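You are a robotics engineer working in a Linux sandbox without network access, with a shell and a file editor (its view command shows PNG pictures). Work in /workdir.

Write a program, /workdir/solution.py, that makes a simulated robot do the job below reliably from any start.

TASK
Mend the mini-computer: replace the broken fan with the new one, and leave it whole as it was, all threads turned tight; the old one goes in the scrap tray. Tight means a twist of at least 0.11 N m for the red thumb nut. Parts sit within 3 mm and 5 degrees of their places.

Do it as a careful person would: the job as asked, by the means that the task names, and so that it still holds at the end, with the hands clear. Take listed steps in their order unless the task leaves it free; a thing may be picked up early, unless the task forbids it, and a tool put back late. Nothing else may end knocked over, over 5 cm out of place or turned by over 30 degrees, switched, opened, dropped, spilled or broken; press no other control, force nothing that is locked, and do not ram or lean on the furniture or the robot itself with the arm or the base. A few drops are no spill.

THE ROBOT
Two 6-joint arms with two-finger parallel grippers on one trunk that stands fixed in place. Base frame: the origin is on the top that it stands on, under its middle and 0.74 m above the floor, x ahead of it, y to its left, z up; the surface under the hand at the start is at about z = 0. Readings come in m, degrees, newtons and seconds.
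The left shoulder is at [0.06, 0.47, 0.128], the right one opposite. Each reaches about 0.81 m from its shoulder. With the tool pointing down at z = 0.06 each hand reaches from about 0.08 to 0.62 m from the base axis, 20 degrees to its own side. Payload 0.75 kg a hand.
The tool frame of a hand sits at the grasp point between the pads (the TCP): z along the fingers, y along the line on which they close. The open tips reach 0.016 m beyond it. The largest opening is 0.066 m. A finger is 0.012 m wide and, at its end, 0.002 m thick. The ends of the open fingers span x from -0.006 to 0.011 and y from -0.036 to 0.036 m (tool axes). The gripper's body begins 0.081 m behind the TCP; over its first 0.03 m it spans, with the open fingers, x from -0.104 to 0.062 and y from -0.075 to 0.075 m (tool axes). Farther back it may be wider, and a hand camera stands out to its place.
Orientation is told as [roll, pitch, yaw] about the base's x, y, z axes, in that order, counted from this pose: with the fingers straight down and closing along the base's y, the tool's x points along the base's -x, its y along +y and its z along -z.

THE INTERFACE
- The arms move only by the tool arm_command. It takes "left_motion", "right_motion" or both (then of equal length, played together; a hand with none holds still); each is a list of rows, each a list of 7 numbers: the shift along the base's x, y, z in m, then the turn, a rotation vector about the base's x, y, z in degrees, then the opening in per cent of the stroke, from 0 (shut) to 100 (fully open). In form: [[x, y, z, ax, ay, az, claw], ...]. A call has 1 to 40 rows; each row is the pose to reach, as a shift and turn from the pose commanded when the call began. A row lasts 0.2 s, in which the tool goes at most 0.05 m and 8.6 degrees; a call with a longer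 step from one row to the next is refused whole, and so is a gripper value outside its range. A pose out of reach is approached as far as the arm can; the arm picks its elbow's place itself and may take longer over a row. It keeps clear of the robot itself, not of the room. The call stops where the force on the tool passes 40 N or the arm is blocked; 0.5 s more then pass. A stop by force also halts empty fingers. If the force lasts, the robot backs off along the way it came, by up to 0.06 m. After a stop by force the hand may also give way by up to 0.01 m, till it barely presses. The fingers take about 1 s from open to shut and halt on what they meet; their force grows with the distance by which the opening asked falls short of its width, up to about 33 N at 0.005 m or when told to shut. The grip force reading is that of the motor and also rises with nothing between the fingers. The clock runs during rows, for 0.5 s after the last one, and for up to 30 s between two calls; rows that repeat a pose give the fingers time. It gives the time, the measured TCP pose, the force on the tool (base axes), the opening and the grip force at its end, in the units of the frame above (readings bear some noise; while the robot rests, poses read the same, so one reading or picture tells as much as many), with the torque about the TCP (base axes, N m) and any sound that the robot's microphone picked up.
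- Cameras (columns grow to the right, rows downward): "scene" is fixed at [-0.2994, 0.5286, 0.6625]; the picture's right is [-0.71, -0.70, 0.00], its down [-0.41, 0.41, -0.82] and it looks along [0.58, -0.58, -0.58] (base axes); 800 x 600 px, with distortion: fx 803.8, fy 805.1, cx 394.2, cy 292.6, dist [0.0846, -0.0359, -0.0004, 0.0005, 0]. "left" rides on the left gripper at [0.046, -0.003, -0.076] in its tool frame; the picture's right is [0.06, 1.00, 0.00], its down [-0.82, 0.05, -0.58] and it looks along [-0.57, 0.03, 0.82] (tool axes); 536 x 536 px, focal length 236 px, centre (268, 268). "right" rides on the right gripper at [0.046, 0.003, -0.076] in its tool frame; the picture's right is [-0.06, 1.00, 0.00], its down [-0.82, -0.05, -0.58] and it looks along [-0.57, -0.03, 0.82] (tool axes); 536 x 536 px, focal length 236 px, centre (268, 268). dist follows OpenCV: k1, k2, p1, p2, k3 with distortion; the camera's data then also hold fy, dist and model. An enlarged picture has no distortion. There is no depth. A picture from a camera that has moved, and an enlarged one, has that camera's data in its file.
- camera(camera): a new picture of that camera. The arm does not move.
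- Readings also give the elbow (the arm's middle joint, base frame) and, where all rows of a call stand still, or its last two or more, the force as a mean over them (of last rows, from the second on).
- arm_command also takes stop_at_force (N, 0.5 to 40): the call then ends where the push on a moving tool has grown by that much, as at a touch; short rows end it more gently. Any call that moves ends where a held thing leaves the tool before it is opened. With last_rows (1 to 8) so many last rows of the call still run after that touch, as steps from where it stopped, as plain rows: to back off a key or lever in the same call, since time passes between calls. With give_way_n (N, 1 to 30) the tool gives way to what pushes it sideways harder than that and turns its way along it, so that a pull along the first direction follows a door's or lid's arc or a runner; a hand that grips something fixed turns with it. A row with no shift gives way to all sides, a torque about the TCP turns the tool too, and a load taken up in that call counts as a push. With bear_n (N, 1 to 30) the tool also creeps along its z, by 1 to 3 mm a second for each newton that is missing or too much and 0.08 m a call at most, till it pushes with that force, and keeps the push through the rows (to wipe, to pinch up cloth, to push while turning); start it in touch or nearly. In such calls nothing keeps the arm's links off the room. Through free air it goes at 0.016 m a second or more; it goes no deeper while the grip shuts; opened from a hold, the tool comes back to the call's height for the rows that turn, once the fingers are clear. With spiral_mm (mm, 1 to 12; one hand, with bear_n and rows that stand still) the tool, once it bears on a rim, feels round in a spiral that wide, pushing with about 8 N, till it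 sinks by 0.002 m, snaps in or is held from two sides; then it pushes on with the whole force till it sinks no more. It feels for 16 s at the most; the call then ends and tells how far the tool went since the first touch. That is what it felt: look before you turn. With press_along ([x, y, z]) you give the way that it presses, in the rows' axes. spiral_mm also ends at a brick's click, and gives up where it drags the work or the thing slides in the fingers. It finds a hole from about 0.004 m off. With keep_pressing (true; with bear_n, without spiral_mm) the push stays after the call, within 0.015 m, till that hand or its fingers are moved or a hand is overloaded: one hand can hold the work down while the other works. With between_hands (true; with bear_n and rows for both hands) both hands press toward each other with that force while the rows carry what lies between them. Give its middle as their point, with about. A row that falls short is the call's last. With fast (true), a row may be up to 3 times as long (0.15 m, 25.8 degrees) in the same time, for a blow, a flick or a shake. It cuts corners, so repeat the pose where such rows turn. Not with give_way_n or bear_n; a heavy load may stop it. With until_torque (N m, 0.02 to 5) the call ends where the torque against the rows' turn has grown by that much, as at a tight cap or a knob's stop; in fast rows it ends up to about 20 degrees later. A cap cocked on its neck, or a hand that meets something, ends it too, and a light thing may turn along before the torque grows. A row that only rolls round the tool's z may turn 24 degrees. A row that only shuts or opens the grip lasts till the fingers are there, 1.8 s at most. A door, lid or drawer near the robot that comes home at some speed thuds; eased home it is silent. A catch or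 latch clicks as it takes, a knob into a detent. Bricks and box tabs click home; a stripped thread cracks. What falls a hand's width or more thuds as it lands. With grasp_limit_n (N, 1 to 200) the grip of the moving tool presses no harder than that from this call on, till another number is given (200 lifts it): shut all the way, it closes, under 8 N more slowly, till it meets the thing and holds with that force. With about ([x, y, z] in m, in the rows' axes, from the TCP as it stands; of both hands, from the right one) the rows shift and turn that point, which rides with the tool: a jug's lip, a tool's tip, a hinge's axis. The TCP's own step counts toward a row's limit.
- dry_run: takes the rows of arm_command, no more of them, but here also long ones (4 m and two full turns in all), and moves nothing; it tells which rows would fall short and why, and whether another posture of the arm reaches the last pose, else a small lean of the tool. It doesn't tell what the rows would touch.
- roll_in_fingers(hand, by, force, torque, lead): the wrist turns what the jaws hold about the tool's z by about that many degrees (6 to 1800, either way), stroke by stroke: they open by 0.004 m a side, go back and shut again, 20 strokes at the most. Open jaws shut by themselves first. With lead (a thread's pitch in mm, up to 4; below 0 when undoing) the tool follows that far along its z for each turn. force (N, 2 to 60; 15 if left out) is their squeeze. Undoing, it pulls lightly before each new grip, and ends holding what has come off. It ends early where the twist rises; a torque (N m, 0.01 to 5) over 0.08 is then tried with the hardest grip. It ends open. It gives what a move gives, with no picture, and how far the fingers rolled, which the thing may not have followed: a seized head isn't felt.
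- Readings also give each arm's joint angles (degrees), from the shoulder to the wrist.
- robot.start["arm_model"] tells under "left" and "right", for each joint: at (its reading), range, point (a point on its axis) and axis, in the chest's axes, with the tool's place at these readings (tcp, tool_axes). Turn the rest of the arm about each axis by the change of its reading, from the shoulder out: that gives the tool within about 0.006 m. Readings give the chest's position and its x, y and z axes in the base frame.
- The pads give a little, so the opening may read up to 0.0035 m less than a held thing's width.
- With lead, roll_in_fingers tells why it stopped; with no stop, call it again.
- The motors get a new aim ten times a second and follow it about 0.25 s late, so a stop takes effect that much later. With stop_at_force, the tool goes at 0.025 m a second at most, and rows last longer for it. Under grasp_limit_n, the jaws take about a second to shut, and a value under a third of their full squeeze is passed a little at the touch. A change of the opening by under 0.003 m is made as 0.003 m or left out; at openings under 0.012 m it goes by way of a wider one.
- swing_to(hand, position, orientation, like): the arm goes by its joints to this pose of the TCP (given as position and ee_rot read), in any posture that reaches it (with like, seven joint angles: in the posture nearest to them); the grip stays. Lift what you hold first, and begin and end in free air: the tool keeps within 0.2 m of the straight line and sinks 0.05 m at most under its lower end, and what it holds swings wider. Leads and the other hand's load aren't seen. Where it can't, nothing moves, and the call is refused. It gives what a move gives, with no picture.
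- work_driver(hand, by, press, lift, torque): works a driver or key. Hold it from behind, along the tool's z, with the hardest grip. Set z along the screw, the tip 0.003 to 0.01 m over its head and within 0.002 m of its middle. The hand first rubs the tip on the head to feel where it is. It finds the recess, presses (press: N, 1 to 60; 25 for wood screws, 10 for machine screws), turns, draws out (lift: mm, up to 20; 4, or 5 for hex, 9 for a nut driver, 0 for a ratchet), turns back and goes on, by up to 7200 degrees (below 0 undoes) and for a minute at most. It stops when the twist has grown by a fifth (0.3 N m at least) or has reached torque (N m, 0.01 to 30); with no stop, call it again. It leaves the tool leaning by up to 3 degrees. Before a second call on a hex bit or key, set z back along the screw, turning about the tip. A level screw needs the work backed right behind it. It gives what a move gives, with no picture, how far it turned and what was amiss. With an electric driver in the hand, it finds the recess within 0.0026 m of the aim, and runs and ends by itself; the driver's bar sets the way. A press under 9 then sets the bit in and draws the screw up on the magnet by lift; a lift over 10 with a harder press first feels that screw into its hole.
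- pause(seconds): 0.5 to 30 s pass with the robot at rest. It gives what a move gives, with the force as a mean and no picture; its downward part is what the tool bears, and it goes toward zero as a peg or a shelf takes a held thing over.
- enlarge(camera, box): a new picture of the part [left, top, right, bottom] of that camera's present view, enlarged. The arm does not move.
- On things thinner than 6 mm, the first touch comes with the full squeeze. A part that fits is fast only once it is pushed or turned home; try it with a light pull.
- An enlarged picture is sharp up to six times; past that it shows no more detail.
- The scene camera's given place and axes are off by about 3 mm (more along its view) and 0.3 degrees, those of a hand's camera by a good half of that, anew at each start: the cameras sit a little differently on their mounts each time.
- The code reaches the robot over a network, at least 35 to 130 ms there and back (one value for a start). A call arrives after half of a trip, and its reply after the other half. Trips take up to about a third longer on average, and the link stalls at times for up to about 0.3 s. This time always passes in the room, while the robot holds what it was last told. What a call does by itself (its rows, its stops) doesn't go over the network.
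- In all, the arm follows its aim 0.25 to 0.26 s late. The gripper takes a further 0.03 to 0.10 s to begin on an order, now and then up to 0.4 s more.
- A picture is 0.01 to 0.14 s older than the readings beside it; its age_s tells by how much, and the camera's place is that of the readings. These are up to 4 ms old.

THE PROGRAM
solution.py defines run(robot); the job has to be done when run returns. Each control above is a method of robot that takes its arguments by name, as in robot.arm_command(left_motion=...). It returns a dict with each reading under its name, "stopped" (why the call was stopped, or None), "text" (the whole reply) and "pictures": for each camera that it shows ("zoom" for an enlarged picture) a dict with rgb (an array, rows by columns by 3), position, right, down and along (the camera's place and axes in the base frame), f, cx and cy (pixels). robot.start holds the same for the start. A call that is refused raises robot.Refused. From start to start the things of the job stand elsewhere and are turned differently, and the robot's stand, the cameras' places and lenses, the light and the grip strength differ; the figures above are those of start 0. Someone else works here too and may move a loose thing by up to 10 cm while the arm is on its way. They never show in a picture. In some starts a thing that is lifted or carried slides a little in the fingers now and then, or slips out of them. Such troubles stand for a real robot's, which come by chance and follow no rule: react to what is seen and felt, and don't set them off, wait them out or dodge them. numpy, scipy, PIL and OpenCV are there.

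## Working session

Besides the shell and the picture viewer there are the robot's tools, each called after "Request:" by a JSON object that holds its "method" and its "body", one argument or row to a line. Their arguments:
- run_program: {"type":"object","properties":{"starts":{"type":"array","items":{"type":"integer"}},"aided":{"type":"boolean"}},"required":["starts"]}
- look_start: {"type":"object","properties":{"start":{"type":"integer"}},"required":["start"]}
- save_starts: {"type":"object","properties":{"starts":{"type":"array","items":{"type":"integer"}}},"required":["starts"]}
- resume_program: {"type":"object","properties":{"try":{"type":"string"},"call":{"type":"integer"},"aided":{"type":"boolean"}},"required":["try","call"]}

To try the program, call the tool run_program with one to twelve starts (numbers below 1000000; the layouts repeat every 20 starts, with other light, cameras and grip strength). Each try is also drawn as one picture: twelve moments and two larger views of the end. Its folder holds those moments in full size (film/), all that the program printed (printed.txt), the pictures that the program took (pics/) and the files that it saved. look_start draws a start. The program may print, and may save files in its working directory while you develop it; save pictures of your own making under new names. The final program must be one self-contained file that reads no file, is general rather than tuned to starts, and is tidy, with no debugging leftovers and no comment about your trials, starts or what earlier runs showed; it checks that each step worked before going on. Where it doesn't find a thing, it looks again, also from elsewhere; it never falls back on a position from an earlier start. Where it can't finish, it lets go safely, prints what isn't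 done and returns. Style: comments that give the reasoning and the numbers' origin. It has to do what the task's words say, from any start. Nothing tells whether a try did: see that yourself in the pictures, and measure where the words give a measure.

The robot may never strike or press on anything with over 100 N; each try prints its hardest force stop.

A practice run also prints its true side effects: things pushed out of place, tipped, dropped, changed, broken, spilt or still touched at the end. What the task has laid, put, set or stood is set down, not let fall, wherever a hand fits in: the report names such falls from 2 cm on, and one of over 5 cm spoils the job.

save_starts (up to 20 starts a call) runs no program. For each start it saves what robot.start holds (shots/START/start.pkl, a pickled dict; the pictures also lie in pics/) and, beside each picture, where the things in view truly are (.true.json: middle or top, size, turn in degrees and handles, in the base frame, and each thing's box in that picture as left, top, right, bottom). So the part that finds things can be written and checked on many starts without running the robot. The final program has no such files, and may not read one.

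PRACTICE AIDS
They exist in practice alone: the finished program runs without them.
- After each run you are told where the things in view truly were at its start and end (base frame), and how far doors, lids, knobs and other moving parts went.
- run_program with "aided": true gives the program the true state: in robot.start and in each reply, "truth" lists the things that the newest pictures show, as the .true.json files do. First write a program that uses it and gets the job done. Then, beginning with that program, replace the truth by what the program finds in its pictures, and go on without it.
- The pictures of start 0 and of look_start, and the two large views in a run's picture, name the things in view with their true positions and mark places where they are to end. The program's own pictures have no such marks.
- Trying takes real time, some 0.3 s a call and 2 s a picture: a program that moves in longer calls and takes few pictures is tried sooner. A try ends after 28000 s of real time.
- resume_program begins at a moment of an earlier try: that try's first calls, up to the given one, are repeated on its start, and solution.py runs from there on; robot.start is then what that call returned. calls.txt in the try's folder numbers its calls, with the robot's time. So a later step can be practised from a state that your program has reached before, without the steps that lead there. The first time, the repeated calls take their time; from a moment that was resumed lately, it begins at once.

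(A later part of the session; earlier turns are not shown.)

```bash
cd /workdir && cat src/40_arm.py src/45_eye.py
```

```text
# ---------------------------------------------------------------- moving an arm

class Mishap(Exception):
    """A step didn't work, but may be tried again."""


class Link:
    """The robot with its latest readings and the sounds so far."""

    def __init__(self, robot):
        self.robot, self.reading, self.heard = robot, dict(robot.start), ""

    def call(self, control, **arguments):
        reply = getattr(self.robot, control)(**arguments)
        self.reading.update(reply)
        self.heard += str(reply.get("heard") or "")
        return reply


# How far each joint trails its aim through friction, in degrees; refined while the arm moves.
FRICTION = np.array([0.15, 0.8, 0.4, 0.17, 0.17, 0.15])
# Any move also ends about 0.5 mm and 0.15 degrees off by chance; this is as much for each joint.
SCATTER = np.array([0.1, 0.14, 0.2, 0.16, 0.2, 0.15])


class Mover:
    """Brings an arm's read pose to where it is wanted.

    A joint comes to rest short of its aim by its sag under gravity plus its friction against the
    way it came. Both are estimated after each free move, and the next aim leads by as much."""

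    def __init__(self, link, side):
        self.link, self.side = link, side
        self.chain = Chain(link.reading["arm_model"][side], np.array(link.reading["chest position"]))
        self.lag = np.c_[np.zeros(6), FRICTION]
        self.lag_spread = np.array([np.diag([1.0, (0.3 * f) ** 2]) for f in FRICTION])
        self.command = pose(self.value("position")) @ FINGERS_DOWN
        self.command_known = False
        self.opening = STROKE

    def value(self, name):
        return self.link.reading[f"{self.side}_{name}"]

    @property
    def read(self):
        T = pose(self.value("position"))
        T[:3, :3] = Rotation.from_euler("xyz", self.value("ee_rot"), degrees=True).as_matrix()
        return T @ FINGERS_DOWN

    @property
    def joints(self):
        told = np.array(self.value("joint angles"), float)[self.chain.used]
        exact = self.chain.inverse(self.read, told)
        return told if exact is None else exact

    def send(self, poses, **options):
        """Command these poses, one to a row, in as few calls as may be. Gives the last reply."""
        while True:
            # A rotation vector from the call's first pose is only unique below half a turn.
            rows = []
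            for T in poses[:40]:
                step = gap(self.command, T)
                if norm(step[3:]) > 165:
                    break
                rows.append([*step.tolist(), float(100 * self.opening / STROKE)])
            reply = self.link.call("arm_command", **{f"{self.side}_motion": rows}, **options)
            if reply["stopped"]:
                self.command = self.chain.forward(self.joints + self.lag[:, 0])
                self.command_known = False
                self.lag_spread[:, 0, 0] += 0.3
                return reply
            self.command, poses = poses[len(rows) - 1], poses[len(rows):]
            if not poses:
                return reply

    def drive(self, q, step=0.03, free=True, **options):
        """Move the joints evenly to q, with the tool going about step (m) in a row."""
        start = self.joints
        way = np.sign(q - start) * (abs(q - start) > 0.3 * SCATTER)
        lead = self.lag[:, 0] + way * self.lag[:, 1]
        length = norm(gap(self.chain.forward(start), self.chain.forward(q))[:3])
        poses = [self.command]
        for share in np.linspace(0, 1, 2 + int(max(length / step, abs(q - start).max() / 7)))[1:]:
            last = poses[-1]
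            leg = gap(last, self.chain.forward(start + share * (q - start) + lead))
            rows = 1 + int(max(norm(leg[:3]) / 0.048, norm(leg[3:]) / 8.4))
            poses += [moved(last, leg * (k + 1) / rows) for k in range(rows)]
        reply = self.send(poses[1:], **options)
        if free and not reply["stopped"]:
            self.learn(start, way, q + lead)
        return reply

    def learn(self, start, way, aim):
        """One Kalman step on each joint's sag and friction."""
        now = self.joints
        travel = abs(now - start)
        for j in range(6):
            came = way[j] or np.sign(now[j] - start[j]) * (travel[j] > 0.15)
            # The load on the joints changes with the whole posture.
            drift = min(1.0, 0.03 + 0.025 * travel[1:5].max() + 0.002 * travel[5]) * FRICTION[j]
            self.lag_spread[j] += np.diag([drift + 0.01, 0.2 * drift]) ** 2
            if came:
                h, P = np.array([1.0, came]), self.lag_spread[j]
                gain = P @ h / (h @ P @ h + SCATTER[j] ** 2)
                self.lag[j] += gain * (aim[j] - now[j] - h @ self.lag[j])
                self.lag_spread[j] = P - np.outer(gain, h @ P)
        self.lag[:, 1] = np.clip(self.lag[:, 1], 0.6 * FRICTION, 1.6 * FRICTION)

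    def get_in_step(self):
        """After a stop the commanded pose is only roughly known; a swing on the spot sets it."""
        if not self.command_known:
            T = self.chain.forward(self.joints + self.lag[:, 0])
            angles = Rotation.from_matrix((T @ FINGERS_DOWN)[:3, :3]).as_euler("xyz", degrees=True)
            try:
                self.link.call("swing_to", hand=self.side, position=T[:3, 3].tolist(),
                               orientation=angles.tolist(), like=list(self.value("joint angles")))
            except self.link.robot.Refused:
                return
            self.command, self.command_known = T, True
            self.lag_spread[:, 0, 0] += 0.3

    def relax(self):
        """Aim each joint at where it is, so that none is on the point of slipping."""
        return self.drive(self.joints, free=False)

    def roll(self, angle, pace=23.0, **options):
        """Turn the last joint alone, anticlockwise as seen from above."""
        rows = 1 + int(abs(angle) / pace)
        return self.send([self.command @ spun(-angle * (k + 1) / rows) for k in range(rows)], **options)

    def set_fingers(self, opening, **options):
        self.opening = min(opening, STROKE)
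        self.send([self.command], **options)
        return self.value("grip_width")


# The part of a hand camera's picture that holds the finger tips and what lies between them.
CLOSE_UP = [118, 30, 418, 330]
# The wrist is 0.2 m behind the TCP, and the arm is straight when it is 0.605 m from the shoulder.
WRIST, STRETCH = 0.2, 0.598
# So this is how far out an arm can work on the case with its fingers straight down.
REACH = 0.57
# The roll joint ends at 175 degrees.
ROLL = 165


class ArmError:
    """What was measured at one place: the tool's true height and tilt (about and across the arm's
    line) less the read ones, with the doubt in both."""

    def __init__(self, place, value, height_doubt, tilt_doubt):
        self.place, self.value = place, value
        self.height_doubt, self.tilt_doubt = height_doubt, tilt_doubt

    def way_to(self, T):
        """How far the TCP and the wrist have to go from this place to T."""
        change = T - self.place
        return norm([apart(self.place, T), 0.5 * change[2, 3], WRIST * norm(change[:3, 2])])


class Arm(Mover):
    """An arm that corrects its read pose by what its own camera sees.

    The tool truly lies some millimetres and degrees from where it is read, by an error that
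    changes little within one work place. Its sideways part cancels, because each thing is seen by
    the hand that takes it. Its height and tilt are measured on things that rest level."""

    def __init__(self, link, side):
        super().__init__(link, side)
        self.shoulder = pose(self.chain.point[0] * [1, 1, 0])
        self.home = flat(0.30, 0.9 * self.shoulder[1, 3], 0.25, 0) @ FINGERS_DOWN
        # grip is the load's pose in the tool frame.
        self.load, self.grip, self.grip_seen = None, np.eye(4), False
        self.error = ArmError(self.read, np.zeros(3), 4 * MM, 2.5)
        self.errors = [self.error]
        # The camera sits a little differently on its mount each time; the fingers show how.
        picture = link.reading["pictures"][side]
        told_mount = inv(self.read) @ View.told_pose(picture)
        fingers = refine(View(picture, told_mount), finger_edges(self.value("grip_width")),
                         np.eye(4), 6 * MM, [2 * MM] * 3 + [0.2] * 3)
        self.mount = inv(fingers.pose) @ told_mount

    def error_axes(self, T):
        """Turns an error's value into a step for moved."""
        out = (T[:3, 3] - self.shoulder[:3, 3]) * [1, 1, 0] / apart(T, self.shoulder)
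        return np.array([[*UP, 0, 0, 0], [0, 0, 0, *out], [0, 0, 0, *np.cross(UP, out)]]).T

    def corrected(self, T, sign=1):
        return moved(T, sign * self.error_axes(T) @ self.error.value)

    @property
    def tool(self):
        return self.corrected(self.read)

    def recall_error(self, T):
        self.error = min(self.errors, key=lambda error: error.way_to(T))

    def reaches(self, T, margin=0.0):
        return 0.2 < apart(T, self.shoulder) < REACH - margin

    def within(self, T, reach):
        """T, drawn in toward the shoulder if it lies beyond this reach."""
        inward = (self.shoulder - T)[:3, 3] * [1, 1, 0]
        return pose(inward * max(1 - reach / norm(inward), 0)) @ T

    def stretch(self, T):
        return norm(drawn_back(self.corrected(T, -1), WRIST)[:3, 3] - self.chain.point[1])

    def solve(self, T):
        """The joint angles for tool pose T, or None."""
        if self.stretch(T) > STRETCH:
            return None
        q = self.chain.inverse(self.corrected(T, -1), self.joints)
        return q if q is not None and abs(q[5]) < ROLL + 8 else None

    def solve_leaning(self, T):
        """As solve, with the fingers leaning outward by as much as the arm's reach calls for."""
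        for lean in (*range(6), *range(6, 46, 3)):
            q = self.solve(moved(T, -lean * self.error_axes(T)[:, 2]))
            if q is not None:
                return q
        raise Mishap(f"a pose is out of the {self.side} arm's reach")

    def go(self, T, **options):
        return self.drive(self.solve_leaning(T), **options)

    def send(self, poses, **options):
        start = self.tool
        reply = super().send(poses, **options)
        if self.load and self.value("grip_width") < 0.6 * self.load.width:
            # The arm stops a quarter of a second late, so the part lies back along its way.
            part, self.load = self.load, None
            back = (start - self.tool)[:3, 3]
            back *= min(1, 0.045 / (norm(back) + MM))
            part.lay(levelled(pose(back) @ self.tool @ self.grip, 0))
            raise Missing(part, "slipped out of the fingers")
        if reply["stopped"] and "until_torque" not in options:
            raise Mishap(f"the {self.side} arm was stopped ({reply['stopped']})")
        return reply

    def settle(self, T, tolerance, lever=0.03, height=MM):
        """Go to T, anew till nothing within lever of the TCP is off sideways by over tolerance.
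        Each try comes from behind, so that the joints' friction acts the same way each time.
        It ends early if the tool presses on something."""
        idle = self.value("ft_force")[2]
        for _ in range(6):
            if self.value("ft_force")[2] > max(idle, 0) + 12:
                break
            miss = gap(np.eye(4), inv(T) @ self.tool)
            sideways = np.hypot(norm(miss[:2]), np.radians(miss[5]) * lever)
            if sideways < tolerance and abs(miss[2]) < height and norm(miss[3:]) < 1.2:
                break
            if miss[2] > -4 * MM:
                self.go(drawn_back(T, 6 * MM), step=0.01)
            self.go(T, step=0.01)

    def lower(self, T, above, below, up=UP):
        """Lower the tool in steps from above over T until it touches something, to below under T
        at the most. Gives how far over T it stands.

        The arm gives 1 mm for 2 to 4 N, so a touch shows as a growing force or as a shortfall."""
        idle = None
        for height in np.arange(above, -below - 2.9 * MM, -3 * MM):
            self.go(pose(height * up) @ T, free=False)
            over, push = (self.tool - T)[:3, 3] @ up, self.value("ft_force") @ up
            idle = push if idle is None else idle
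            if over - height > 3.5 * MM or (over - height > 1.5 * MM and push - idle > 4):
                break
        return over

    def view(self, box=None):
        """A picture from where the hand is, with the fingers marked as hiding the room."""
        reply = (self.link.call("enlarge", camera=self.side, box=box) if box
                 else self.link.call("camera", camera=self.side))
        picture, = reply["pictures"].values()
        # The picture's own place is off by an error of its own, so the tool's pose is used instead.
        tool = self.tool
        view = View(picture, tool @ self.mount)
        # The pads sink into a load, which then hides them.
        for body in finger_bodies(self.load.width + MM if self.load else self.value("grip_width")):
            view.hide(apply(tool, body))
        if self.load:
            self.inspect_load(view, tool)
        return view

    def inspect_load(self, view, tool):
        """Measure how the load sits in the fingers, and mark it as hiding the room."""
        shape, fits = self.load.shape, []
        for slack in (1, 4, 10):
            doubt = [min(slack, 5) * MM] * 3 + [0.7 * slack] * 3
            fits.append(locate(view, shape, tool @ self.grip, np.array(doubt)))
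            if fits[-1].match > shape.sure:
                break
        # A wider search has to do clearly better, since it has more to go wrong on.
        fit = fits[np.argmax([fit.match * 0.87 ** i for i, fit in enumerate(fits)])]
        self.grip_seen = fit.match > 0.65 * shape.sure
        if self.grip_seen:
            self.grip = inv(tool) @ fit.pose
        view.hide(apply(tool @ self.grip, shape.body))

    def doubt(self, T, shift, turn):
        """The doubt in a thing at T as this hand sees it. The error changes by about 1 mm and
        0.3 degrees for each 50 mm that the hand has gone since it was measured."""
        way = self.error.way_to(self.read)
        tilt = np.hypot(self.error.tilt_doubt, 6 * way)
        height = norm([self.error.height_doubt, 0.02 * way, np.radians(tilt) * apart(T, self.read)])
        return np.array([shift, shift, height, tilt, tilt, turn])

    def level_by(self, view, fit, height, tilt=True):
        """Correct the arm's error and the view so that the fitted thing lies at its height and,
        with tilt, level. Gives the thing's pose."""
        tool, spread = view.pose @ inv(self.mount), np.sqrt(np.diag(fit.spread))
        step = np.r_[0, 0, 0, np.degrees(np.cross(fit.pose[:3, 2], UP)) * tilt]
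        step[2] = height - (moved(tool, step) @ inv(tool) @ fit.pose)[2, 3]
        view.pose = moved(tool, step) @ self.mount
        tilt_doubt = max(*spread[3:5], 0.3) if tilt else self.doubt(tool, 0, 0)[3]
        height_doubt = max(spread[2], 0.5 * MM, np.radians(tilt_doubt) * apart(tool, fit.pose))
        value = self.error.value + step @ self.error_axes(tool)
        self.error = ArmError(tool, value, height_doubt, tilt_doubt)
        self.errors = [e for e in self.errors if e.way_to(tool) > 0.04] + [self.error]
        return levelled(moved(tool, step) @ inv(tool) @ fit.pose, height)
```

```bash
cd /workdir && cat src/50_bench.py src/55_look.py
```

```text
# ---------------------------------------------------------------- the things

class Missing(Mishap):
    """A thing isn't where it was thought to be."""

    def __init__(self, thing, what="isn't where it was"):
        super().__init__(f"the {thing.name} {what}")
        thing.lost = True


class Thing:
    """A thing that lies on the bench, or on another thing with which it then moves. It is askew
    when it lies at a slant or on something where it doesn't belong."""

    def __init__(self, name, shape):
        self.name, self.shape = name, shape
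        # Till it is found, it counts as lying off the bench.
        self.lay(pose((2, 0, 0)))
        self.lost, self.was_seen, self.searches = True, False, 0

    @property
    def pose(self):
        return self.on.pose @ self.local if self.on else self.local

    def lay(self, local, on=None, askew=False):
        self.local, self.on, self.askew = local, on, askew
        self.lost, self.was_seen = False, True

    def seen_at(self, T):
        if self.on:
            self.on.seen_at(T @ inv(self.local))
        else:
            self.lay(T)

    def relief(self, points, margin):
        """Its height at these points, or 0 beside it. It is taken as wider by margin."""
        T, blocks = self.pose, self.shape.blocks
        if self.askew:
            cloud = apply(T, self.shape.cloud)
            low, high = cloud.min(0), cloud.max(0)
            T, blocks = pose((low + high) / 2 * [1, 1, 0]), np.array([[0, 0, *(high - low)[:2] / 2, high[2]]])
        off = abs(apply(inv(T), points)[..., None, :2] - blocks[:, :2])
        return ((off < blocks[:, 2:4] + margin).all(-1) * (T[2, 3] + blocks[:, 4])).max(-1)


class Part(Thing):
    """A thing that is taken. Sizes are given in mm.

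    shapes tell how it looks when it lies level, when it is askew and, last, when it is on its side.
    holds give the width between the pads, the finger tips' height and how far off its middle it can
    be taken; the last is for when it lies upside down. entry is how far over its seat it first
    meets the case, and thread how far it is screwed down from that seat."""

    def __init__(self, name, shapes, holds, seat, entry, thread=0.0):
        self.shapes, self.holds = shapes, np.array(holds) * MM
        super().__init__(name, shapes[0])
        self.seat, self.entry, self.thread = pose(np.array(seat) * MM), entry * MM, thread
        # Whether it was found to be snapped in or screwed tight.
        self.fast = False

    def lay(self, local, on=None, askew=False):
        super().lay(local, on, askew)
        self.flipped = tilt_of(local) > 120
        self.shape = self.shapes[(1 if abs(local[2, 2]) > 0.7 else -1) if askew else 0]
        self.width, self.tips, self.play = self.holds[-1 if self.flipped else 0]

    @property
    def opening(self):
        """The fingers' opening on their way to it; there is less room round a fallen part."""
        return min(self.width + (12 if self.askew else 18) * MM, STROKE)

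    def grasp(self, yaw, lean=0, aside=0):
        """The tool's pose in the part's frame, leaning about the line on which the fingers close.
        The pads' middle is 2.5 mm from the TCP, but a nut that is turned has to sit on the roll axis.
        Leaning fingers stay higher, to clear the ground, and reach past a nut's widest place."""
        ahead = 2.5 * MM if self.shape.period or lean else 0.3 * MM
        sin = np.sin(np.radians(lean))
        past, rise = (0, 2.5 * MM) if self.shape.period else (3.5 * MM, 4 * MM)
        face = raised(UPSIDE_DOWN, self.shape.top) if self.flipped else np.eye(4)
        return (face @ flat(0, 0, self.tips + rise * abs(sin), yaw)
                @ pose((aside - past * sin, 0, 0), (0, lean, 0)) @ FINGERS_DOWN @ pose((-ahead, 0, -TIPS)))

    def grasps(self, square):
        """The grasps with their costs, the plainest first. The hand's camera looks along the
        fingers at 27 degrees, so it would lose sight of the part at a greater negative lean."""
        # With its corner toward the hand's camera, the lid leaves two sides of the case in view.
        yaws = np.arange(0, 360, 90 if self.shape.period else 45) + 45 * (self.shape is LID_SHAPE)
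        leans = [0] if square else [0, 15, -15, 30, -30, 42, 55, 70, 85]
        asides = {0} if square else {0, self.play, -self.play}
        return sorted(((abs(lean) / 45 + abs(aside) / 0.02, self.grasp(yaw, lean, aside))
                       for yaw in yaws for lean in leans for aside in asides), key=lambda pair: pair[0])


# ---------------------------------------------------------------- the bench, and getting about on it

# The bench top in front of the robot, as a grid of cells.
CELL = 5 * MM
CELLS = np.mgrid[-20:125, -125:126, 0:1][..., 0].transpose(1, 2, 0) * CELL
# An awkwardness that rules a pose out.
IMPOSSIBLE = 15


def at_cells(grid, points):
    i = np.round((points[..., :2] - CELLS[0, 0, :2]) / CELL).astype(int)
    return grid[np.clip(i[..., 0], 0, grid.shape[0] - 1), np.clip(i[..., 1], 0, grid.shape[1] - 1)]


def cells_from(arm, offset=0):
    return norm(CELLS + offset - arm.shoulder[:3, 3], axis=-1)


class Bench:
    """Where the things are, where there is room, and how a hand gets from place to place."""

    def __init__(self, robot):
        self.link = Link(robot)
        self.arms = [Arm(self.link, side) for side in ("left", "right")]
        self.case, self.tray = Thing("case", CASE_SHAPE), Thing("scrap tray", TRAY_SHAPE)
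        # The lid is taken by the round boss in its middle, and the duct by the ring on its square foot.
        self.lid = Part("lid", [LID_SHAPE] * 2, [(56, 6.5, 0)], (0, 0, 42), 11)
        self.duct = Part("air duct", [DUCT_SHAPE, FALLEN_DUCT_SHAPE], [(47.4, 8, 0), (55, 7, 12)], (0, 0, 32), 4)
        # The finger tips stay 7 mm up a fan, since its seat in the case has a rim.
        fan = [(50, 7, 12), (50, 5, 12)], (0, 0, 24), 3.5
        self.old_fan = Part("broken fan", [OLD_FAN_SHAPE, FALLEN_OLD_FAN_SHAPE], *fan)
        self.new_fan = Part("new fan", [NEW_FAN_SHAPE, FALLEN_NEW_FAN_SHAPE], *fan)
        # A nut's seat is where it rests loose on its thread's start.
        self.nuts = [Part("thumb nut", [NUT_SHAPE, STANDING_NUT_SHAPE, LYING_NUT_SHAPE], [(17.5, 2.5, 0)],
                          (*stud, 50), 3, THREAD) for stud in STUDS]
        for part in (self.lid, self.duct, self.old_fan):
            part.lay(part.seat, self.case)
        for nut in self.nuts:
            nut.lay(raised(nut.seat, -THREAD), self.case)
        self.things = [self.case, self.tray, self.lid, self.duct, self.old_fan, self.new_fan, *self.nuts]
        # The cells seen to be bare, and those with something on them that isn't part of the job.
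        self.bare, self.strange = np.zeros((2, *CELLS.shape[:2]), bool)

    def ground(self, points, margin, but=None):
        """The height of the known things at these points, without one and what lies on it."""
        loads = [arm.load for arm in self.arms]
        return np.max([thing.relief(points, margin) for thing in self.things
                       if thing not in loads and not (but and but in (thing, thing.on))], axis=0)

    def spare_room(self, thing, yaw):
        """For each cell, the room that would be left round a thing put there at this yaw."""
        own_place = (thing.relief(CELLS, 0.025) > 0) & (self.ground(CELLS, 0.025, thing) == 0)
        # The trunk stands at the origin, and a hand needs room beside it.
        free = (self.bare | own_place) & (self.ground(CELLS, 0, thing) == 0) & (norm(CELLS, axis=-1) > 0.085)
        outside, inside = (cv2.distanceTransform(np.pad(cells, 1).astype(np.uint8), cv2.DIST_L2, 5)
                           for cells in (free, ~free))
        room = (outside - inside)[1:-1, 1:-1] * CELL
        under = np.mgrid[-1:1:5j, -1:1:5j, 0:1].reshape(3, -1).T * thing.shape.body.max(0)
        return at_cells(room, CELLS[:, :, None] + apply(spun(yaw), under)).min(-1) - 0.012

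    def spot(self, part, giver, taker):
        """A free place near a part, where giver can set it down and taker work on it, or None."""
        yaw, small = yaw_of(self.case.pose), part is not self.lid
        spare = self.spare_room(part, yaw)
        # The fingers stand out beyond a small part, by up to 28 mm.
        cost = (norm(CELLS - part.pose[:3, 3] * [1, 1, 0], axis=-1)
                - 3 * np.minimum(spare, 0.025 + 0.016 * small) - small * 20 * np.minimum(spare, 0.016))
        cost[spare <= 0] = np.inf
        # A hand that leans gets farther, but what is seated in the case has to be taken squarely.
        for arm, farthest in ((giver, REACH + 0.07 * (not part.on)), (taker, REACH - 0.01)):
            reach = cells_from(arm)
            cost += 2 * np.maximum(reach - 0.48, 0) + 20 * np.maximum(reach - REACH + 0.028, 0)
            cost[(reach < 0.24) | (reach > farthest)] = np.inf
        if giver is taker is self.arms[0]:
            # What both arms reach stays free for handing things over.
            cost += 2 * np.maximum(REACH + part.shape.radius + 0.03 - cells_from(self.arms[1]), 0)
        return flat(*CELLS.reshape(-1, 3)[cost.argmin()], yaw) if cost.min() < np.inf else None

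    def awkwardness(self, arm, T, part, limit=IMPOSSIBLE):
        """How much a tool pose, with the fingers open round a part, crowds the things about it and
        the arm's own limits. Up to about 1 it is comfortable; from limit on it isn't worked out."""
        fingers, hand = apply(T, finger_points(part.opening)), apply(T, HAND_POINTS)
        cost = ((tilt_of(T @ FINGERS_DOWN) / 45) ** 2 + (max(arm.stretch(T) - 0.572, 0) / 0.015) ** 2
                + 3 * at_cells(self.strange, fingers).mean() + 2 * at_cells(self.strange, hand).mean()
                + max(0.06 - norm(hand[:, :2], axis=1).min(), 0) / 0.01)
        if cost < limit:
            cost += max((self.ground(hand, 0.02, part) - hand[:, 2]).max() + 0.01, 0) / 0.003
        for margin, weight in ((0, 3), (2 * MM, 1.5), (5 * MM, 0.5)):
            if cost < limit:
                depth = (self.ground(fingers, margin, part) - fingers[:, 2]).max()
                cost += weight * np.clip(depth / (4 * MM), 0, 1.5)
        q = arm.solve(T) if cost < limit else None
        return np.inf if q is None or abs(q[5]) > ROLL - 5 else cost + 0.3 * (q[5] / ROLL) ** 2

    def safe_height(self, arm, T):
        """How high the TCP has to go to T, so that the hand and its load pass 14 mm over all."""
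        points = [finger_points(arm.value("grip_width")), HAND_POINTS]
        points = np.vstack(points + ([apply(arm.grip, arm.load.shape.cloud)] if arm.load else []))
        start, end, height = arm.joints, arm.solve_leaning(T), 0.0
        for q in np.linspace(start, end, 2 + int(apart(arm.tool, T) / 0.03 + abs(end - start).max() / 20)):
            tool = arm.corrected(arm.chain.forward(q))
            at = apply(tool, points)
            height = max(height, tool[2, 3] + (self.ground(at, 0.03) - at[:, 2]).max())
        return height + 0.014

    def travel(self, arm, T):
        """Take the tool to T over the things on the way, but no higher than they call for."""
        here = arm.tool
        if apart(here, T) > 0.015 or norm(gap(here, T)[3:]) > 10:
            low = self.safe_height(arm, T)
            if here[2, 3] < low:
                arm.go(raised(here, low - here[2, 3]))
            arm.get_in_step()
            if max(here[2, 3], T[2, 3]) > 0.2:
                # The way from and to home leads over tall things that aren't part of the job.
                end = arm.within(here if T[2, 3] > 0.2 else T, 0.48)
                arm.go(raised(end, 0.19 - end[2, 3]))
            arm.recall_error(T)
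            if T[2, 3] < low:
                arm.go(raised(T, low - T[2, 3]))
        arm.go(T)

    def go_home(self, arm):
        if norm(gap(arm.tool, arm.home)[:3]) > 0.03:
            self.travel(arm, arm.home)

    def clear_for(self, arm):
        """Only one arm works at a time; the other waits at home."""
        for other in self.arms:
            if other is not arm:
                self.go_home(other)

    def arm_for(self, *places):
        """The first arm that reaches all these places with its fingers straight down, or None."""
        for margin in (0.025, 0):
            for arm in self.arms:
                if all(arm.reaches(T, margin) for T in places):
                    return arm
        return None

    def nearest_arm(self, T):
        return min(self.arms, key=lambda arm: apart(arm.shoulder, T))


# ---------------------------------------------------------------- finding the things

def bare_cells(view):
    """The cells that show as bare bench: the largest patch of the picture without any edge."""
    light = np.log(cv2.GaussianBlur(view.smooth, (0, 0), 1.2)).mean(-1)
    steep = np.hypot(*(cv2.Sobel(light, -1, *d) / 8 for d in ((1, 0), (0, 1))))
    even = cv2.erode(((steep < 0.016) & (view.hidden == 0)).astype(np.uint8), np.ones((3, 3)))
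    k, seen = view.index(view.project(CELLS))
    patch = cv2.connectedComponents(even, connectivity=4)[1].ravel()[k] * seen
    return patch == 1 + np.bincount(patch.ravel(), minlength=2)[1:].argmax()


def box_round(view, point, radius):
    """The square of a picture that shows all within radius of a point."""
    half = min(radius / view.pixel_size(point), view.size[0] / 2)
    middle = np.clip(view.project(point), half, view.size - half)
    return [int(v) for v in (*(middle - half), *(middle + half))]


class Sight(Bench):
    """Finds the things, and keeps their poses up to date."""

    def landmark(self, thing):
        """The thing whose fit tells best where this one is."""
        if self.case in (thing, thing.on):
            return self.lid if self.lid.on else self.case
        return thing

    def without_twin(self, view, thing):
        """The view with what could be taken for a thing hidden: the other nut, or the lid for the case."""
        for nut in self.nuts:
            if thing in self.nuts and nut is not thing and not nut.lost:
                view.hide(apply(nut.pose, nut.shape.body * [1.3, 1.3, 1]))
        if thing is self.case and not self.lid.lost and self.lid.pose[2, 3] == 0:
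            view.hide(apply(self.lid.pose, self.lid.shape.body * [1.1, 1.1, 1]))
        return view

    def survey(self):
        """With both hands out of the way, map the bare bench and find what is lost."""
        for arm in self.arms:
            self.go_home(arm)
        scene = View(self.link.call("camera", camera="scene")["pictures"]["scene"])
        bare = np.any([bare_cells(view) for view in [scene] + [arm.view() for arm in self.arms]], axis=0)
        self.bare = cv2.morphologyEx(bare.astype(np.uint8), cv2.MORPH_CLOSE, np.ones((3, 3))) > 0
        for thing in self.things:
            if thing.lost:
                thing.searches += 1
                if not (isinstance(thing, Part) and thing.was_seen and self.hunt(thing)):
                    self.find(thing, scene)
        self.strange = ~self.bare & (self.ground(CELLS, 0.03) == 0)

    def find(self, thing, scene):
        """Search all the work area for a thing that lies level: in the scene picture, then from
        the hands at several places. The scene picture, which may mislead, is left out every other time."""
        mark = self.landmark(thing)
        shape = {self.new_fan: FAR_NEW_FAN_SHAPE, self.old_fan: FAR_OLD_FAN_SHAPE, self.duct: DUCT_SHAPE,
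                 **dict.fromkeys(self.nuts, STANDING_NUT_SHAPE)}.get(mark, mark.shape)
        if mark is self.lid and all(nut.on for nut in self.nuts):
            shape = SHUT_SHAPE
        height = mark.pose[2, 3] if mark.on else 0
        # Once the case is known, its two diagonals mustn't be mixed up.
        turn = 12 if self.case in (mark, mark.on) and not all(nut.on for nut in self.nuts) else 90
        places = [None] * (thing.searches % 2) + [(0.25, 0.2), (0.38, 0.25), (0.2, 0.05), (0.36, 0.05),
                                                  (0.2, -0.1), (0.36, -0.12), (0.25, 0.38)]
        for place in places:
            guess = flat(*(place or (0.28, 0.06)), height, yaw_of(mark.pose))
            view, doubt = scene, [0.12, 0.12, 3 * MM, 0.4, 0.4, turn]
            if place:
                arm = self.nearest_arm(guess)
                self.clear_for(arm)
                arm.set_fingers(STROKE)
                self.travel(arm, flat(*place, 0.18, 0) @ FINGERS_DOWN)
                view, doubt = arm.view(), arm.doubt(guess, 0.06, turn)
            fit = locate(self.without_twin(view, thing), shape, guess, doubt)
            if fit.match > 0.9 * shape.sure and fit.shown > 0.6:
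                mark.seen_at(levelled(fit.pose, height))
                return
        raise Missing(thing, "is nowhere to be seen")

    def hunt(self, part):
        """Search for a part in any pose round where it fell or was last seen: from above, then
        from all sides. Gives whether it was found."""
        arm, (x, y) = self.nearest_arm(part.pose), part.pose[:2, 3]
        arm = self.arms[0] if self.arms[0].reaches(part.pose) else arm
        point, radius = np.array([x, y, 0.03]), 0.1 if part.searches % 3 else 0.16
        self.clear_for(arm)
        arm.set_fingers(STROKE)
        # The camera looks under the gripper's body, so from the side that body is toward the part.
        above, aside = ([flat(x, y, 0.16, yaw + 50 * part.searches) @ FINGERS_DOWN @ pose((off, 0, 0))
                         for yaw in (0, 180, 90, 270)] for off in (0, 0.12))
        poses = [[arm.within(T, REACH - 0.035) for T in group] for group in (above, aside)]
        above, aside = ([T for T in group if self.awkwardness(arm, T, part) < 4] for group in poses)
        best = None
        # From above, a nut looks the same on either end.
        for T in (above[:2] if part.shape.period or not aside else []) + aside:
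            self.travel(arm, T)
            view = arm.view()
            self.level(arm, view)
            view = self.without_twin(arm.view(box_round(view, point, radius + part.shape.radius / 2)), part)
            for shape in part.shapes[1:]:
                fit = locate_askew(view, shape, point, radius)
                lowest = apply(fit.pose, shape.body)[:, 2].min()
                score = fit.match / shape.sure * (fit.shown > 0.55 and -0.015 < lowest < 0.065)
                if score > (best[0] if best else 0.9):
                    best = score, fit.pose
            if best and best[0] > 1.15:
                break
        if best:
            self.note(part, max((best[1] @ spun(yaw) for yaw in range(0, 360, part.shape.period or 360)),
                                key=lambda T: np.sum((T * part.pose)[:3, :3])))
        return bool(best)

    def nearest_seat(self, part, T):
        """The place on its thread that is nearest to a part at T, in the case's frame."""
        return raised(part.seat, np.clip(T[2, 3] - part.seat[2, 3], -part.thread, 0))

    def misfit(self, part, T):
        """How far a part at T is from its seat, in shares of the 3 mm and 5 degrees allowed."""
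        miss = gap(self.case.pose @ self.nearest_seat(part, T), T)
        yaw = wrap(miss[5], part.shape.period) if part.shape.period else 0
        return max(norm(miss[:2]) / (3 * MM), abs(miss[2]) / (3 * MM), tilt_of(T) / 5, abs(yaw) / 5)

    def note(self, part, T):
        """Take a part to lie at T: in its seat, scrapped, flat on the bench, or askew."""
        in_tray = inv(self.tray.pose) @ T
        if self.misfit(part, T) < 1:
            part.lay(self.nearest_seat(part, T), self.case)
        elif part is self.old_fan and (abs(apply(in_tray, part.shape.body)) < TRAY_SPACE).all():
            part.lay(in_tray, self.tray)
        elif tilt_of(T) < 7 and abs(T[2, 3]) < 8 * MM and not self.ground(T[:3, 3], 0, part):
            part.lay(levelled(T, 0))
        else:
            part.lay(T, askew=True)

    def level(self, arm, view):
        """Correct the arm's error by the case or the tray, if one of them is well in view."""
        for large in (self.landmark(self.case), self.tray):
            fit = locate(view, large.shape, large.pose, arm.doubt(large.pose, 8 * MM, 3))
            if fit.match > large.shape.sure and fit.shown > 0.6:
                large.seen_at(arm.level_by(view, fit, large.pose[2, 3]))
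                break

    def give_up_on(self, arm, thing):
        """A thing doesn't show in its place. Either it has left the case, or the case has moved."""
        if thing.on is self.case and thing is not self.landmark(self.case):
            before = self.case.pose
            self.look(arm, self.case, 4 * MM)
            if apart(before, self.case.pose) < 8 * MM:
                thing.lay(thing.pose, askew=True)
                thing.fast = False
        raise Missing(thing.on or thing)

    def look(self, arm, thing, shift=2 * MM, mark=None):
        """Correct a thing's pose, and the arm's error, by a picture from where the hand is."""
        mark = mark or self.landmark(thing)
        shape = mark.shape
        view = self.without_twin(arm.view(CLOSE_UP if mark in self.nuts else None), mark)
        # A small thing's own fit is too poor in tilt, so a large one nearby has to give it.
        small = shape.radius < 0.05
        if mark not in self.nuts and (mark.askew or small and arm.doubt(mark.pose, 0, 0)[3] > 1):
            self.level(arm, view)
        if mark.askew:
            fit = locate(view, shape, mark.pose, np.array([shift] * 3 + [1000 * shift] * 3))
            if fit.match < shape.sure:
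                fit = max(fit, locate_askew(view, shape, mark.pose[:3, 3], 0.03), key=Fit.worth)
        else:
            steady = np.where(small, [1, 1, 1, 0.1, 0.1, 1], 1)
            fit = locate(view, shape, mark.pose, arm.doubt(mark.pose, shift, 2 + 300 * shift) * steady)
            if fit.match < shape.sure:
                # Someone may have moved it by up to 0.1 m.
                far = locate(view, shape, mark.pose, [0.04, 0.04, 4 * MM, 2.5, 2.5, 12] * steady)
                if far.shown > 0.3 and far.match > (shape.sure if far.shown > 0.55 else 0.93):
                    fit = far
        # Past the lid in the hand, little more than two corners of the case show.
        if fit.match < shape.least * (0.75 if arm.load is self.lid else 1) or fit.shown < 0.1:
            self.give_up_on(arm, mark)
        if mark.askew:
            mark.lay(fit.pose, askew=True)
        else:
            mark.seen_at(arm.level_by(view, fit, mark.pose[2, 3], tilt=not small))
        return view

    def overlook(self, arm, T):
        """Take a hand, turned as in T, to where its camera sees the whole case, and look."""
        T = pose(self.case.pose[:3, 3] + 0.15 * UP - T[:3, 3]) @ T @ pose((-0.01, 0, 0))
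        self.travel(arm, arm.within(T, REACH - 0.025))
        return self.look(arm, self.case, 8 * MM)

    def check_seat(self, part, view):
        """Make sure by this view that a part lies in its seat."""
        fit = locate(view, part.shape, part.pose, np.array([2 * MM, 2 * MM, 2 * MM, 2, 2, 3]))
        if fit.match < part.shape.least or self.misfit(part, fit.pose) > 1:
            part.lay(fit.pose, askew=True)
            part.fast = False
            raise Missing(part, "doesn't lie in its place")
```

```bash
cd /workdir && cat src/60_handling.py
```

```text
# ---------------------------------------------------------------- taking and placing parts

# How far to the side, in the tool's frame, the lid is held to look past it at the case.
PEEK = 0.05
# The parts go in from about 1.2 mm off. If two tries fail, the aim itself is off, and is varied by that much.
NUDGES = np.array([(0, 0, 0), (0, 0, 0), (1, 0, 0), (-1, 0, 0), (0, 1, 0), (0, -1, 0)]) * 1.2 * MM


class Handling(Sight):
    """Takes parts and sets them down."""

    def turned(self, part, T):
        """The poses in which a part may lie at T. The lid and the duct keep the way they face."""
        step = 360 if part in (self.lid, self.duct) else part.shape.period or 45
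        return [T @ spun(yaw) for yaw in range(0, 360, step)]

    def lying_at(self, part, spot):
        """The ways to set a part down at a spot, the best first. So near the bench a hand can turn
        by only about 100 degrees. A part that is far from level may therefore have to be let go at
        a slant from which it tips on to its foot, or on to its side, to be taken again."""
        yaws = (0, 90, -90, 180) if part is self.lid else (0, 45, -45, 90, -90, 135, -135, 180)
        slants, goals = (20, 45, 68, 90) if part.shape.period else (20, 112), []
        for slant in [0] + [slant for slant in slants if slant < tilt_of(part.pose) - 10]:
            for spin in range(0, 360, 360 if not slant else 90 if part.shape.period else 45):
                T = pose(turn=(slant, 0, 0)) @ spun(spin)
                body = apply(T, part.shape.body)
                T = pose(-np.r_[body.mean(0)[:2], body[:, 2].min()]) @ T
                goals += [spot @ spun(yaw) @ T for yaw in yaws]
        return goals

    def fuss(self, part, goal):
        """The cost of the work that is left if a part is set down at goal."""
        turn = abs(wrap(yaw_of(goal) - yaw_of(self.case.pose))) * (part in (self.lid, self.duct))
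        return tilt_of(goal) / 20 + turn / 180

    def easiest(self, arm, part, grasp, goals, limit=IMPOSSIBLE):
        """The least cost with which this grasp sets a part down at one of the goals, and that goal."""
        best = limit, goals[0]
        for goal in goals:
            cost, T = self.fuss(part, goal), goal @ grasp
            if part is self.lid and goal[2, 3] > 0.04 and not part.on:
                cost += (max(arm.stretch(raised(T, 0.025) @ pose((-PEEK, 0, 0))) - 0.58, 0) / 0.005) ** 2
            cost += self.awkwardness(arm, T, part, best[0] - cost)
            if cost < best[0]:
                best = cost, goal
        return best

    def best_grasp(self, arm, part, goals, square):
        """The least cost of taking a part to one of the goals, and the grasp for it."""
        best = IMPOSSIBLE, None
        for cost, grasp in part.grasps(square):
            if cost < best[0]:
                cost += self.awkwardness(arm, part.pose @ grasp, part, best[0] - cost)
            if cost < best[0]:
                limit = best[0] - cost
                rest = self.easiest(arm, part, grasp, goals, limit)[0]
                if rest < limit:
                    best = cost + rest, grasp
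        return best

    def choose(self, part, goals_of, square):
        """The least cost of taking a part to a goal, and the arm for it. goals_of holds each arm's goals."""
        return min(((self.best_grasp(arm, part, goals, square)[0] + 0.5 * self.arms.index(arm), arm)
                    for arm, goals in goals_of.items()), key=lambda pair: pair[0], default=(np.inf, None))

    def approach(self, arm, part, grasp_for):
        """Bring the open fingers over a part till it is seen where it was expected."""
        self.clear_for(arm)
        arm.set_fingers(part.opening)
        for _ in range(4):
            grasp = grasp_for()
            if grasp is None:
                break
            expected = part.pose @ grasp
            if part.on is self.case:
                self.overlook(arm, expected)
            else:
                self.travel(arm, drawn_back(expected, 0.05))
                self.look(arm, part, 8 * MM)
            change, expected = gap(expected, part.pose @ grasp), part.pose @ grasp
            if norm(change[:3]) < 0.025 and norm(change[3:]) < 12:
                arm.go(drawn_back(expected, 0.02))
                self.look(arm, part, 4 * MM, part if part in self.nuts else None)
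                change = gap(expected, part.pose @ grasp)
                if norm(change[:3]) < 0.012 and norm(change[3:]) < 12:
                    return grasp
        raise Mishap(f"the {arm.side} hand can't get at the {part.name}")

    def shut_on(self, arm, part):
        """The pads give, so the opening reads up to 3.5 mm less than the part's width."""
        if not -4.5 * MM < arm.set_fingers(0) - part.width < 2.5 * MM:
            arm.set_fingers(part.opening)
            raise Missing(part.on or part, "isn't between the fingers")

    def grip(self, arm, part, goals, square):
        grasp = self.approach(arm, part, lambda: self.best_grasp(arm, part, goals, square)[1])
        T = part.pose @ grasp
        arm.settle(drawn_back(T, 0.014), 2 * MM, height=3 * MM)
        if not part.askew:
            arm.settle(T, 2 * MM)
        elif arm.lower(T, 9 * MM, MM, -T[:3, 2]) > 4 * MM:
            raise Missing(part, "lies where the fingers don't fit")
        arm.relax()
        self.shut_on(arm, part)

    def lift(self, arm, part):
        """Lift a gripped part off, and make sure that the case stays behind."""
        arm.load, arm.grip = part, inv(arm.tool) @ part.pose
        arm.grip[1, 3] = 0
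        start, was_on = arm.tool, part.on
        part.lay(part.pose, askew=part.askew)
        part.fast = False
        arm.go(raised(start, 0.008), step=3 * MM, free=False)
        arm.go(raised(start, 0.02), step=0.01)
        view = arm.view()
        if was_on and part is not self.lid:
            mark = self.landmark(self.case)
            stayed, came = (locate(view, mark.shape, raised(mark.pose, dz), [3 * MM, 3 * MM, 3 * MM, 2, 2, 3])
                            for dz in (0, 0.012))
            fit = came if came.match > 1.15 * stayed.match else stayed
            rise = (fit.pose @ inv(mark.pose) @ part.pose - part.pose)[2, 3]
            if rise > 0.011 and fit.match > mark.shape.sure:
                arm.go(start, step=3 * MM, free=False)
                part.lay(part.seat, self.case)
                self.let_go(arm)
                raise Mishap(f"the {part.name} didn't come off")

    def take(self, arm, part, goals, square):
        self.grip(arm, part, goals, square)
        self.lift(arm, part)

    def let_go(self, arm):
        """Ease the push, open the fingers and draw them back clear of the part."""
        arm.load = None
        arm.relax()
        if arm.opening == 0:
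            arm.set_fingers(arm.value("grip_width") + 16 * MM)
        arm.go(drawn_back(arm.tool, 0.03), step=0.01)

    def set_down(self, arm, goals):
        """Set the load down on the level ground at the easiest of the goals, and let go."""
        part = arm.load
        goal = self.easiest(arm, part, inv(arm.grip), goals)[1]
        self.travel(arm, raised(goal, 0.02) @ inv(arm.grip))
        arm.view()
        T = goal @ inv(arm.grip)
        doubt = min(3 * arm.doubt(T, 0, 0)[2], 9 * MM)
        arm.go(raised(T, doubt + 4 * MM), step=0.01)
        if arm.lower(T, doubt + MM, doubt + 9 * MM) > 13 * MM:
            arm.go(raised(T, 0.03))
            self.bare &= norm(CELLS - goal[:3, 3], axis=-1) > part.shape.radius
            raise Mishap(f"something lies where the {part.name} was to go")
        T = arm.tool @ arm.grip
        slanted = tilt_of(goal) > 1
        part.lay(T if slanted else levelled(T, goal[2, 3]), askew=slanted)
        self.let_go(arm)
        if not slanted:
            self.look(arm, part, 4 * MM)
        elif not self.hunt(part):
            raise Missing(part)

    def put_aside(self, part, takers=()):
        """Set a part on a free spot, if possible within reach of one of the takers."""
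        self.survey()
        goals_of = {}
        for arm in self.arms:
            taker = arm if arm in takers or not takers or part.flipped else takers[0]
            for spot in (self.spot(part, arm, taker), self.spot(part, arm, arm)):
                if spot is not None:
                    goals_of.setdefault(arm, self.lying_at(part, spot))
        cost, arm = self.choose(part, goals_of, bool(part.on))
        if cost >= IMPOSSIBLE:
            raise Mishap(f"there is no way to put the {part.name} aside")
        self.take(arm, part, goals_of[arm], bool(part.on))
        self.set_down(arm, goals_of[arm])

    def make_ready(self, part, goal, seated):
        """Move a part till one arm can take it straight to the goal, and give that arm. If it is
        to be seated there, it has to lie flat and be taken squarely."""
        takers = [arm for arm in self.arms if arm.reaches(goal)] or [self.nearest_arm(goal)]
        for tries in range(5):
            if not (seated and part.askew):
                goals_of = {arm: self.turned(part, goal) for arm in self.arms}
                cost, arm = self.choose(part, goals_of, seated or bool(part.on))
                if cost < (IMPOSSIBLE if tries else 5):
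                    return arm
            self.put_aside(part, takers)
        raise Mishap(f"the {part.name} can't be taken to its place")

    def shift_case(self, by):
        self.case.local = pose(by * [1, 1, 0]) @ self.case.local

    def slide_case(self, goal):
        """Slide the case by the boss on its lid; it is too heavy for a hand to lift."""
        goals = [goal @ self.lid.seat]
        cost, arm = self.choose(self.lid, {arm: goals for arm in self.arms}, False)
        if cost >= IMPOSSIBLE:
            raise Mishap("the case is out of reach")
        self.grip(arm, self.lid, goals, False)
        held, lead = inv(self.case.pose) @ arm.tool, np.zeros(6)
        for _ in range(4):
            # The drag holds the soft arm back, so the aim leads by what is still missing.
            arm.go(moved(goal @ held, lead), step=5 * MM, free=False)
            short = gap(arm.tool, goal @ held) * [1, 1, 0, 0, 0, 1]
            lead += short
            if norm(short[:2]) < 3 * MM and abs(short[5]) < 3:
                break
        self.case.seen_at(levelled(arm.tool @ inv(held), 0))
        self.let_go(arm)
        self.look(arm, self.case, 4 * MM)

    def aim(self, arm, tool_at):
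        """Measure where the load's seat is from close by. tool_at gives the tool's pose that puts
        the load some height over the seat."""
        part = arm.load
        if part is self.lid:
            # The lid hides the case. It is looked past from two places to one side, and what the
            # distance does to the result is reckoned back to no distance.
            seen = []
            for aside, shift in ((PEEK, 5 * MM), (PEEK / 2, 1.5 * MM)):
                self.travel(arm, tool_at(part.entry + 4 * MM) @ pose((-aside, 0, 0)))
                self.look(arm, self.case, shift)
                seen.append(self.case.pose[:3, 3])
            self.shift_case(seen[1] - seen[0])
        elif part in self.nuts:
            # The lid has play on the studs, so the stud itself is sought, just above the held nut.
            self.look(arm, self.case, 4 * MM)
            arm.settle(tool_at(0.028), 2 * MM, height=2 * MM)
            stud = raised(self.case.pose @ part.seat, -THREAD)
            fit = locate(arm.view(CLOSE_UP), STUD_SHAPE, stud, [MM, MM, 0.1 * MM, 0.1, 0.1, 0.1])
            if fit.shown > 0.45:
                if fit.match < STUD_SHAPE.least:
                    raise Missing(self.case)
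                self.shift_case(fit.pose[:3, 3] - stud[:3, 3])
        else:
            arm.settle(tool_at(part.entry + 6 * MM), 2 * MM, height=2 * MM)
            self.look(arm, self.case)
        if not arm.grip_seen:
            raise Mishap(f"the {part.name} sits badly in the fingers")

    def height_over_seat(self, arm):
        """How far the load is over its seat, by a picture that shows both. Depth is what one
        picture tells worst, so the grip as it was measured before counts half."""
        before = arm.grip
        if arm.load is not self.lid:
            self.look(arm, self.case)
        return (inv(self.case.pose @ arm.load.seat) @ arm.tool @ (before + arm.grip) / 2)[2, 3]

    def enter(self, arm):
        """Lower the load into its seat in the case. Gives the tool's pose with the load seated."""
        part = arm.load
        goals = self.turned(part, self.case.pose @ part.seat)
        if part in self.nuts:
            # Only the grille tells the height at a corner of the lid, so the camera has to be on that side.
            goals = [goal for goal in goals if (arm.grip @ inv(goal) @ self.case.pose)[0, 3] > 0.04]
        seat = inv(self.case.pose) @ self.easiest(arm, part, inv(arm.grip), goals)[1]

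        def tool_at(height):
            return raised(self.case.pose @ seat, height) @ inv(arm.grip)

        if part is not self.lid:
            self.travel(arm, tool_at(0.028 if part in self.nuts else 0.04))
            self.look(arm, self.case, 6 * MM)
        for nudge in NUDGES:
            self.aim(arm, tool_at)
            self.shift_case(nudge)
            arm.go(tool_at(part.entry + 8 * MM), step=0.01)
            arm.settle(tool_at(part.entry + 2 * MM), 0.6 * MM, part.shape.radius, 1.5 * MM)
            arm.lower(tool_at(0), part.entry - MM, 5 * MM)
            self.shift_case(-nudge)
            if -3 * MM < self.height_over_seat(arm) < 0.6 * part.entry:
                return tool_at(0)
            arm.go(tool_at(part.entry + 6 * MM), step=3 * MM, free=False)
        raise Mishap(f"the {part.name} doesn't go into its place")
```

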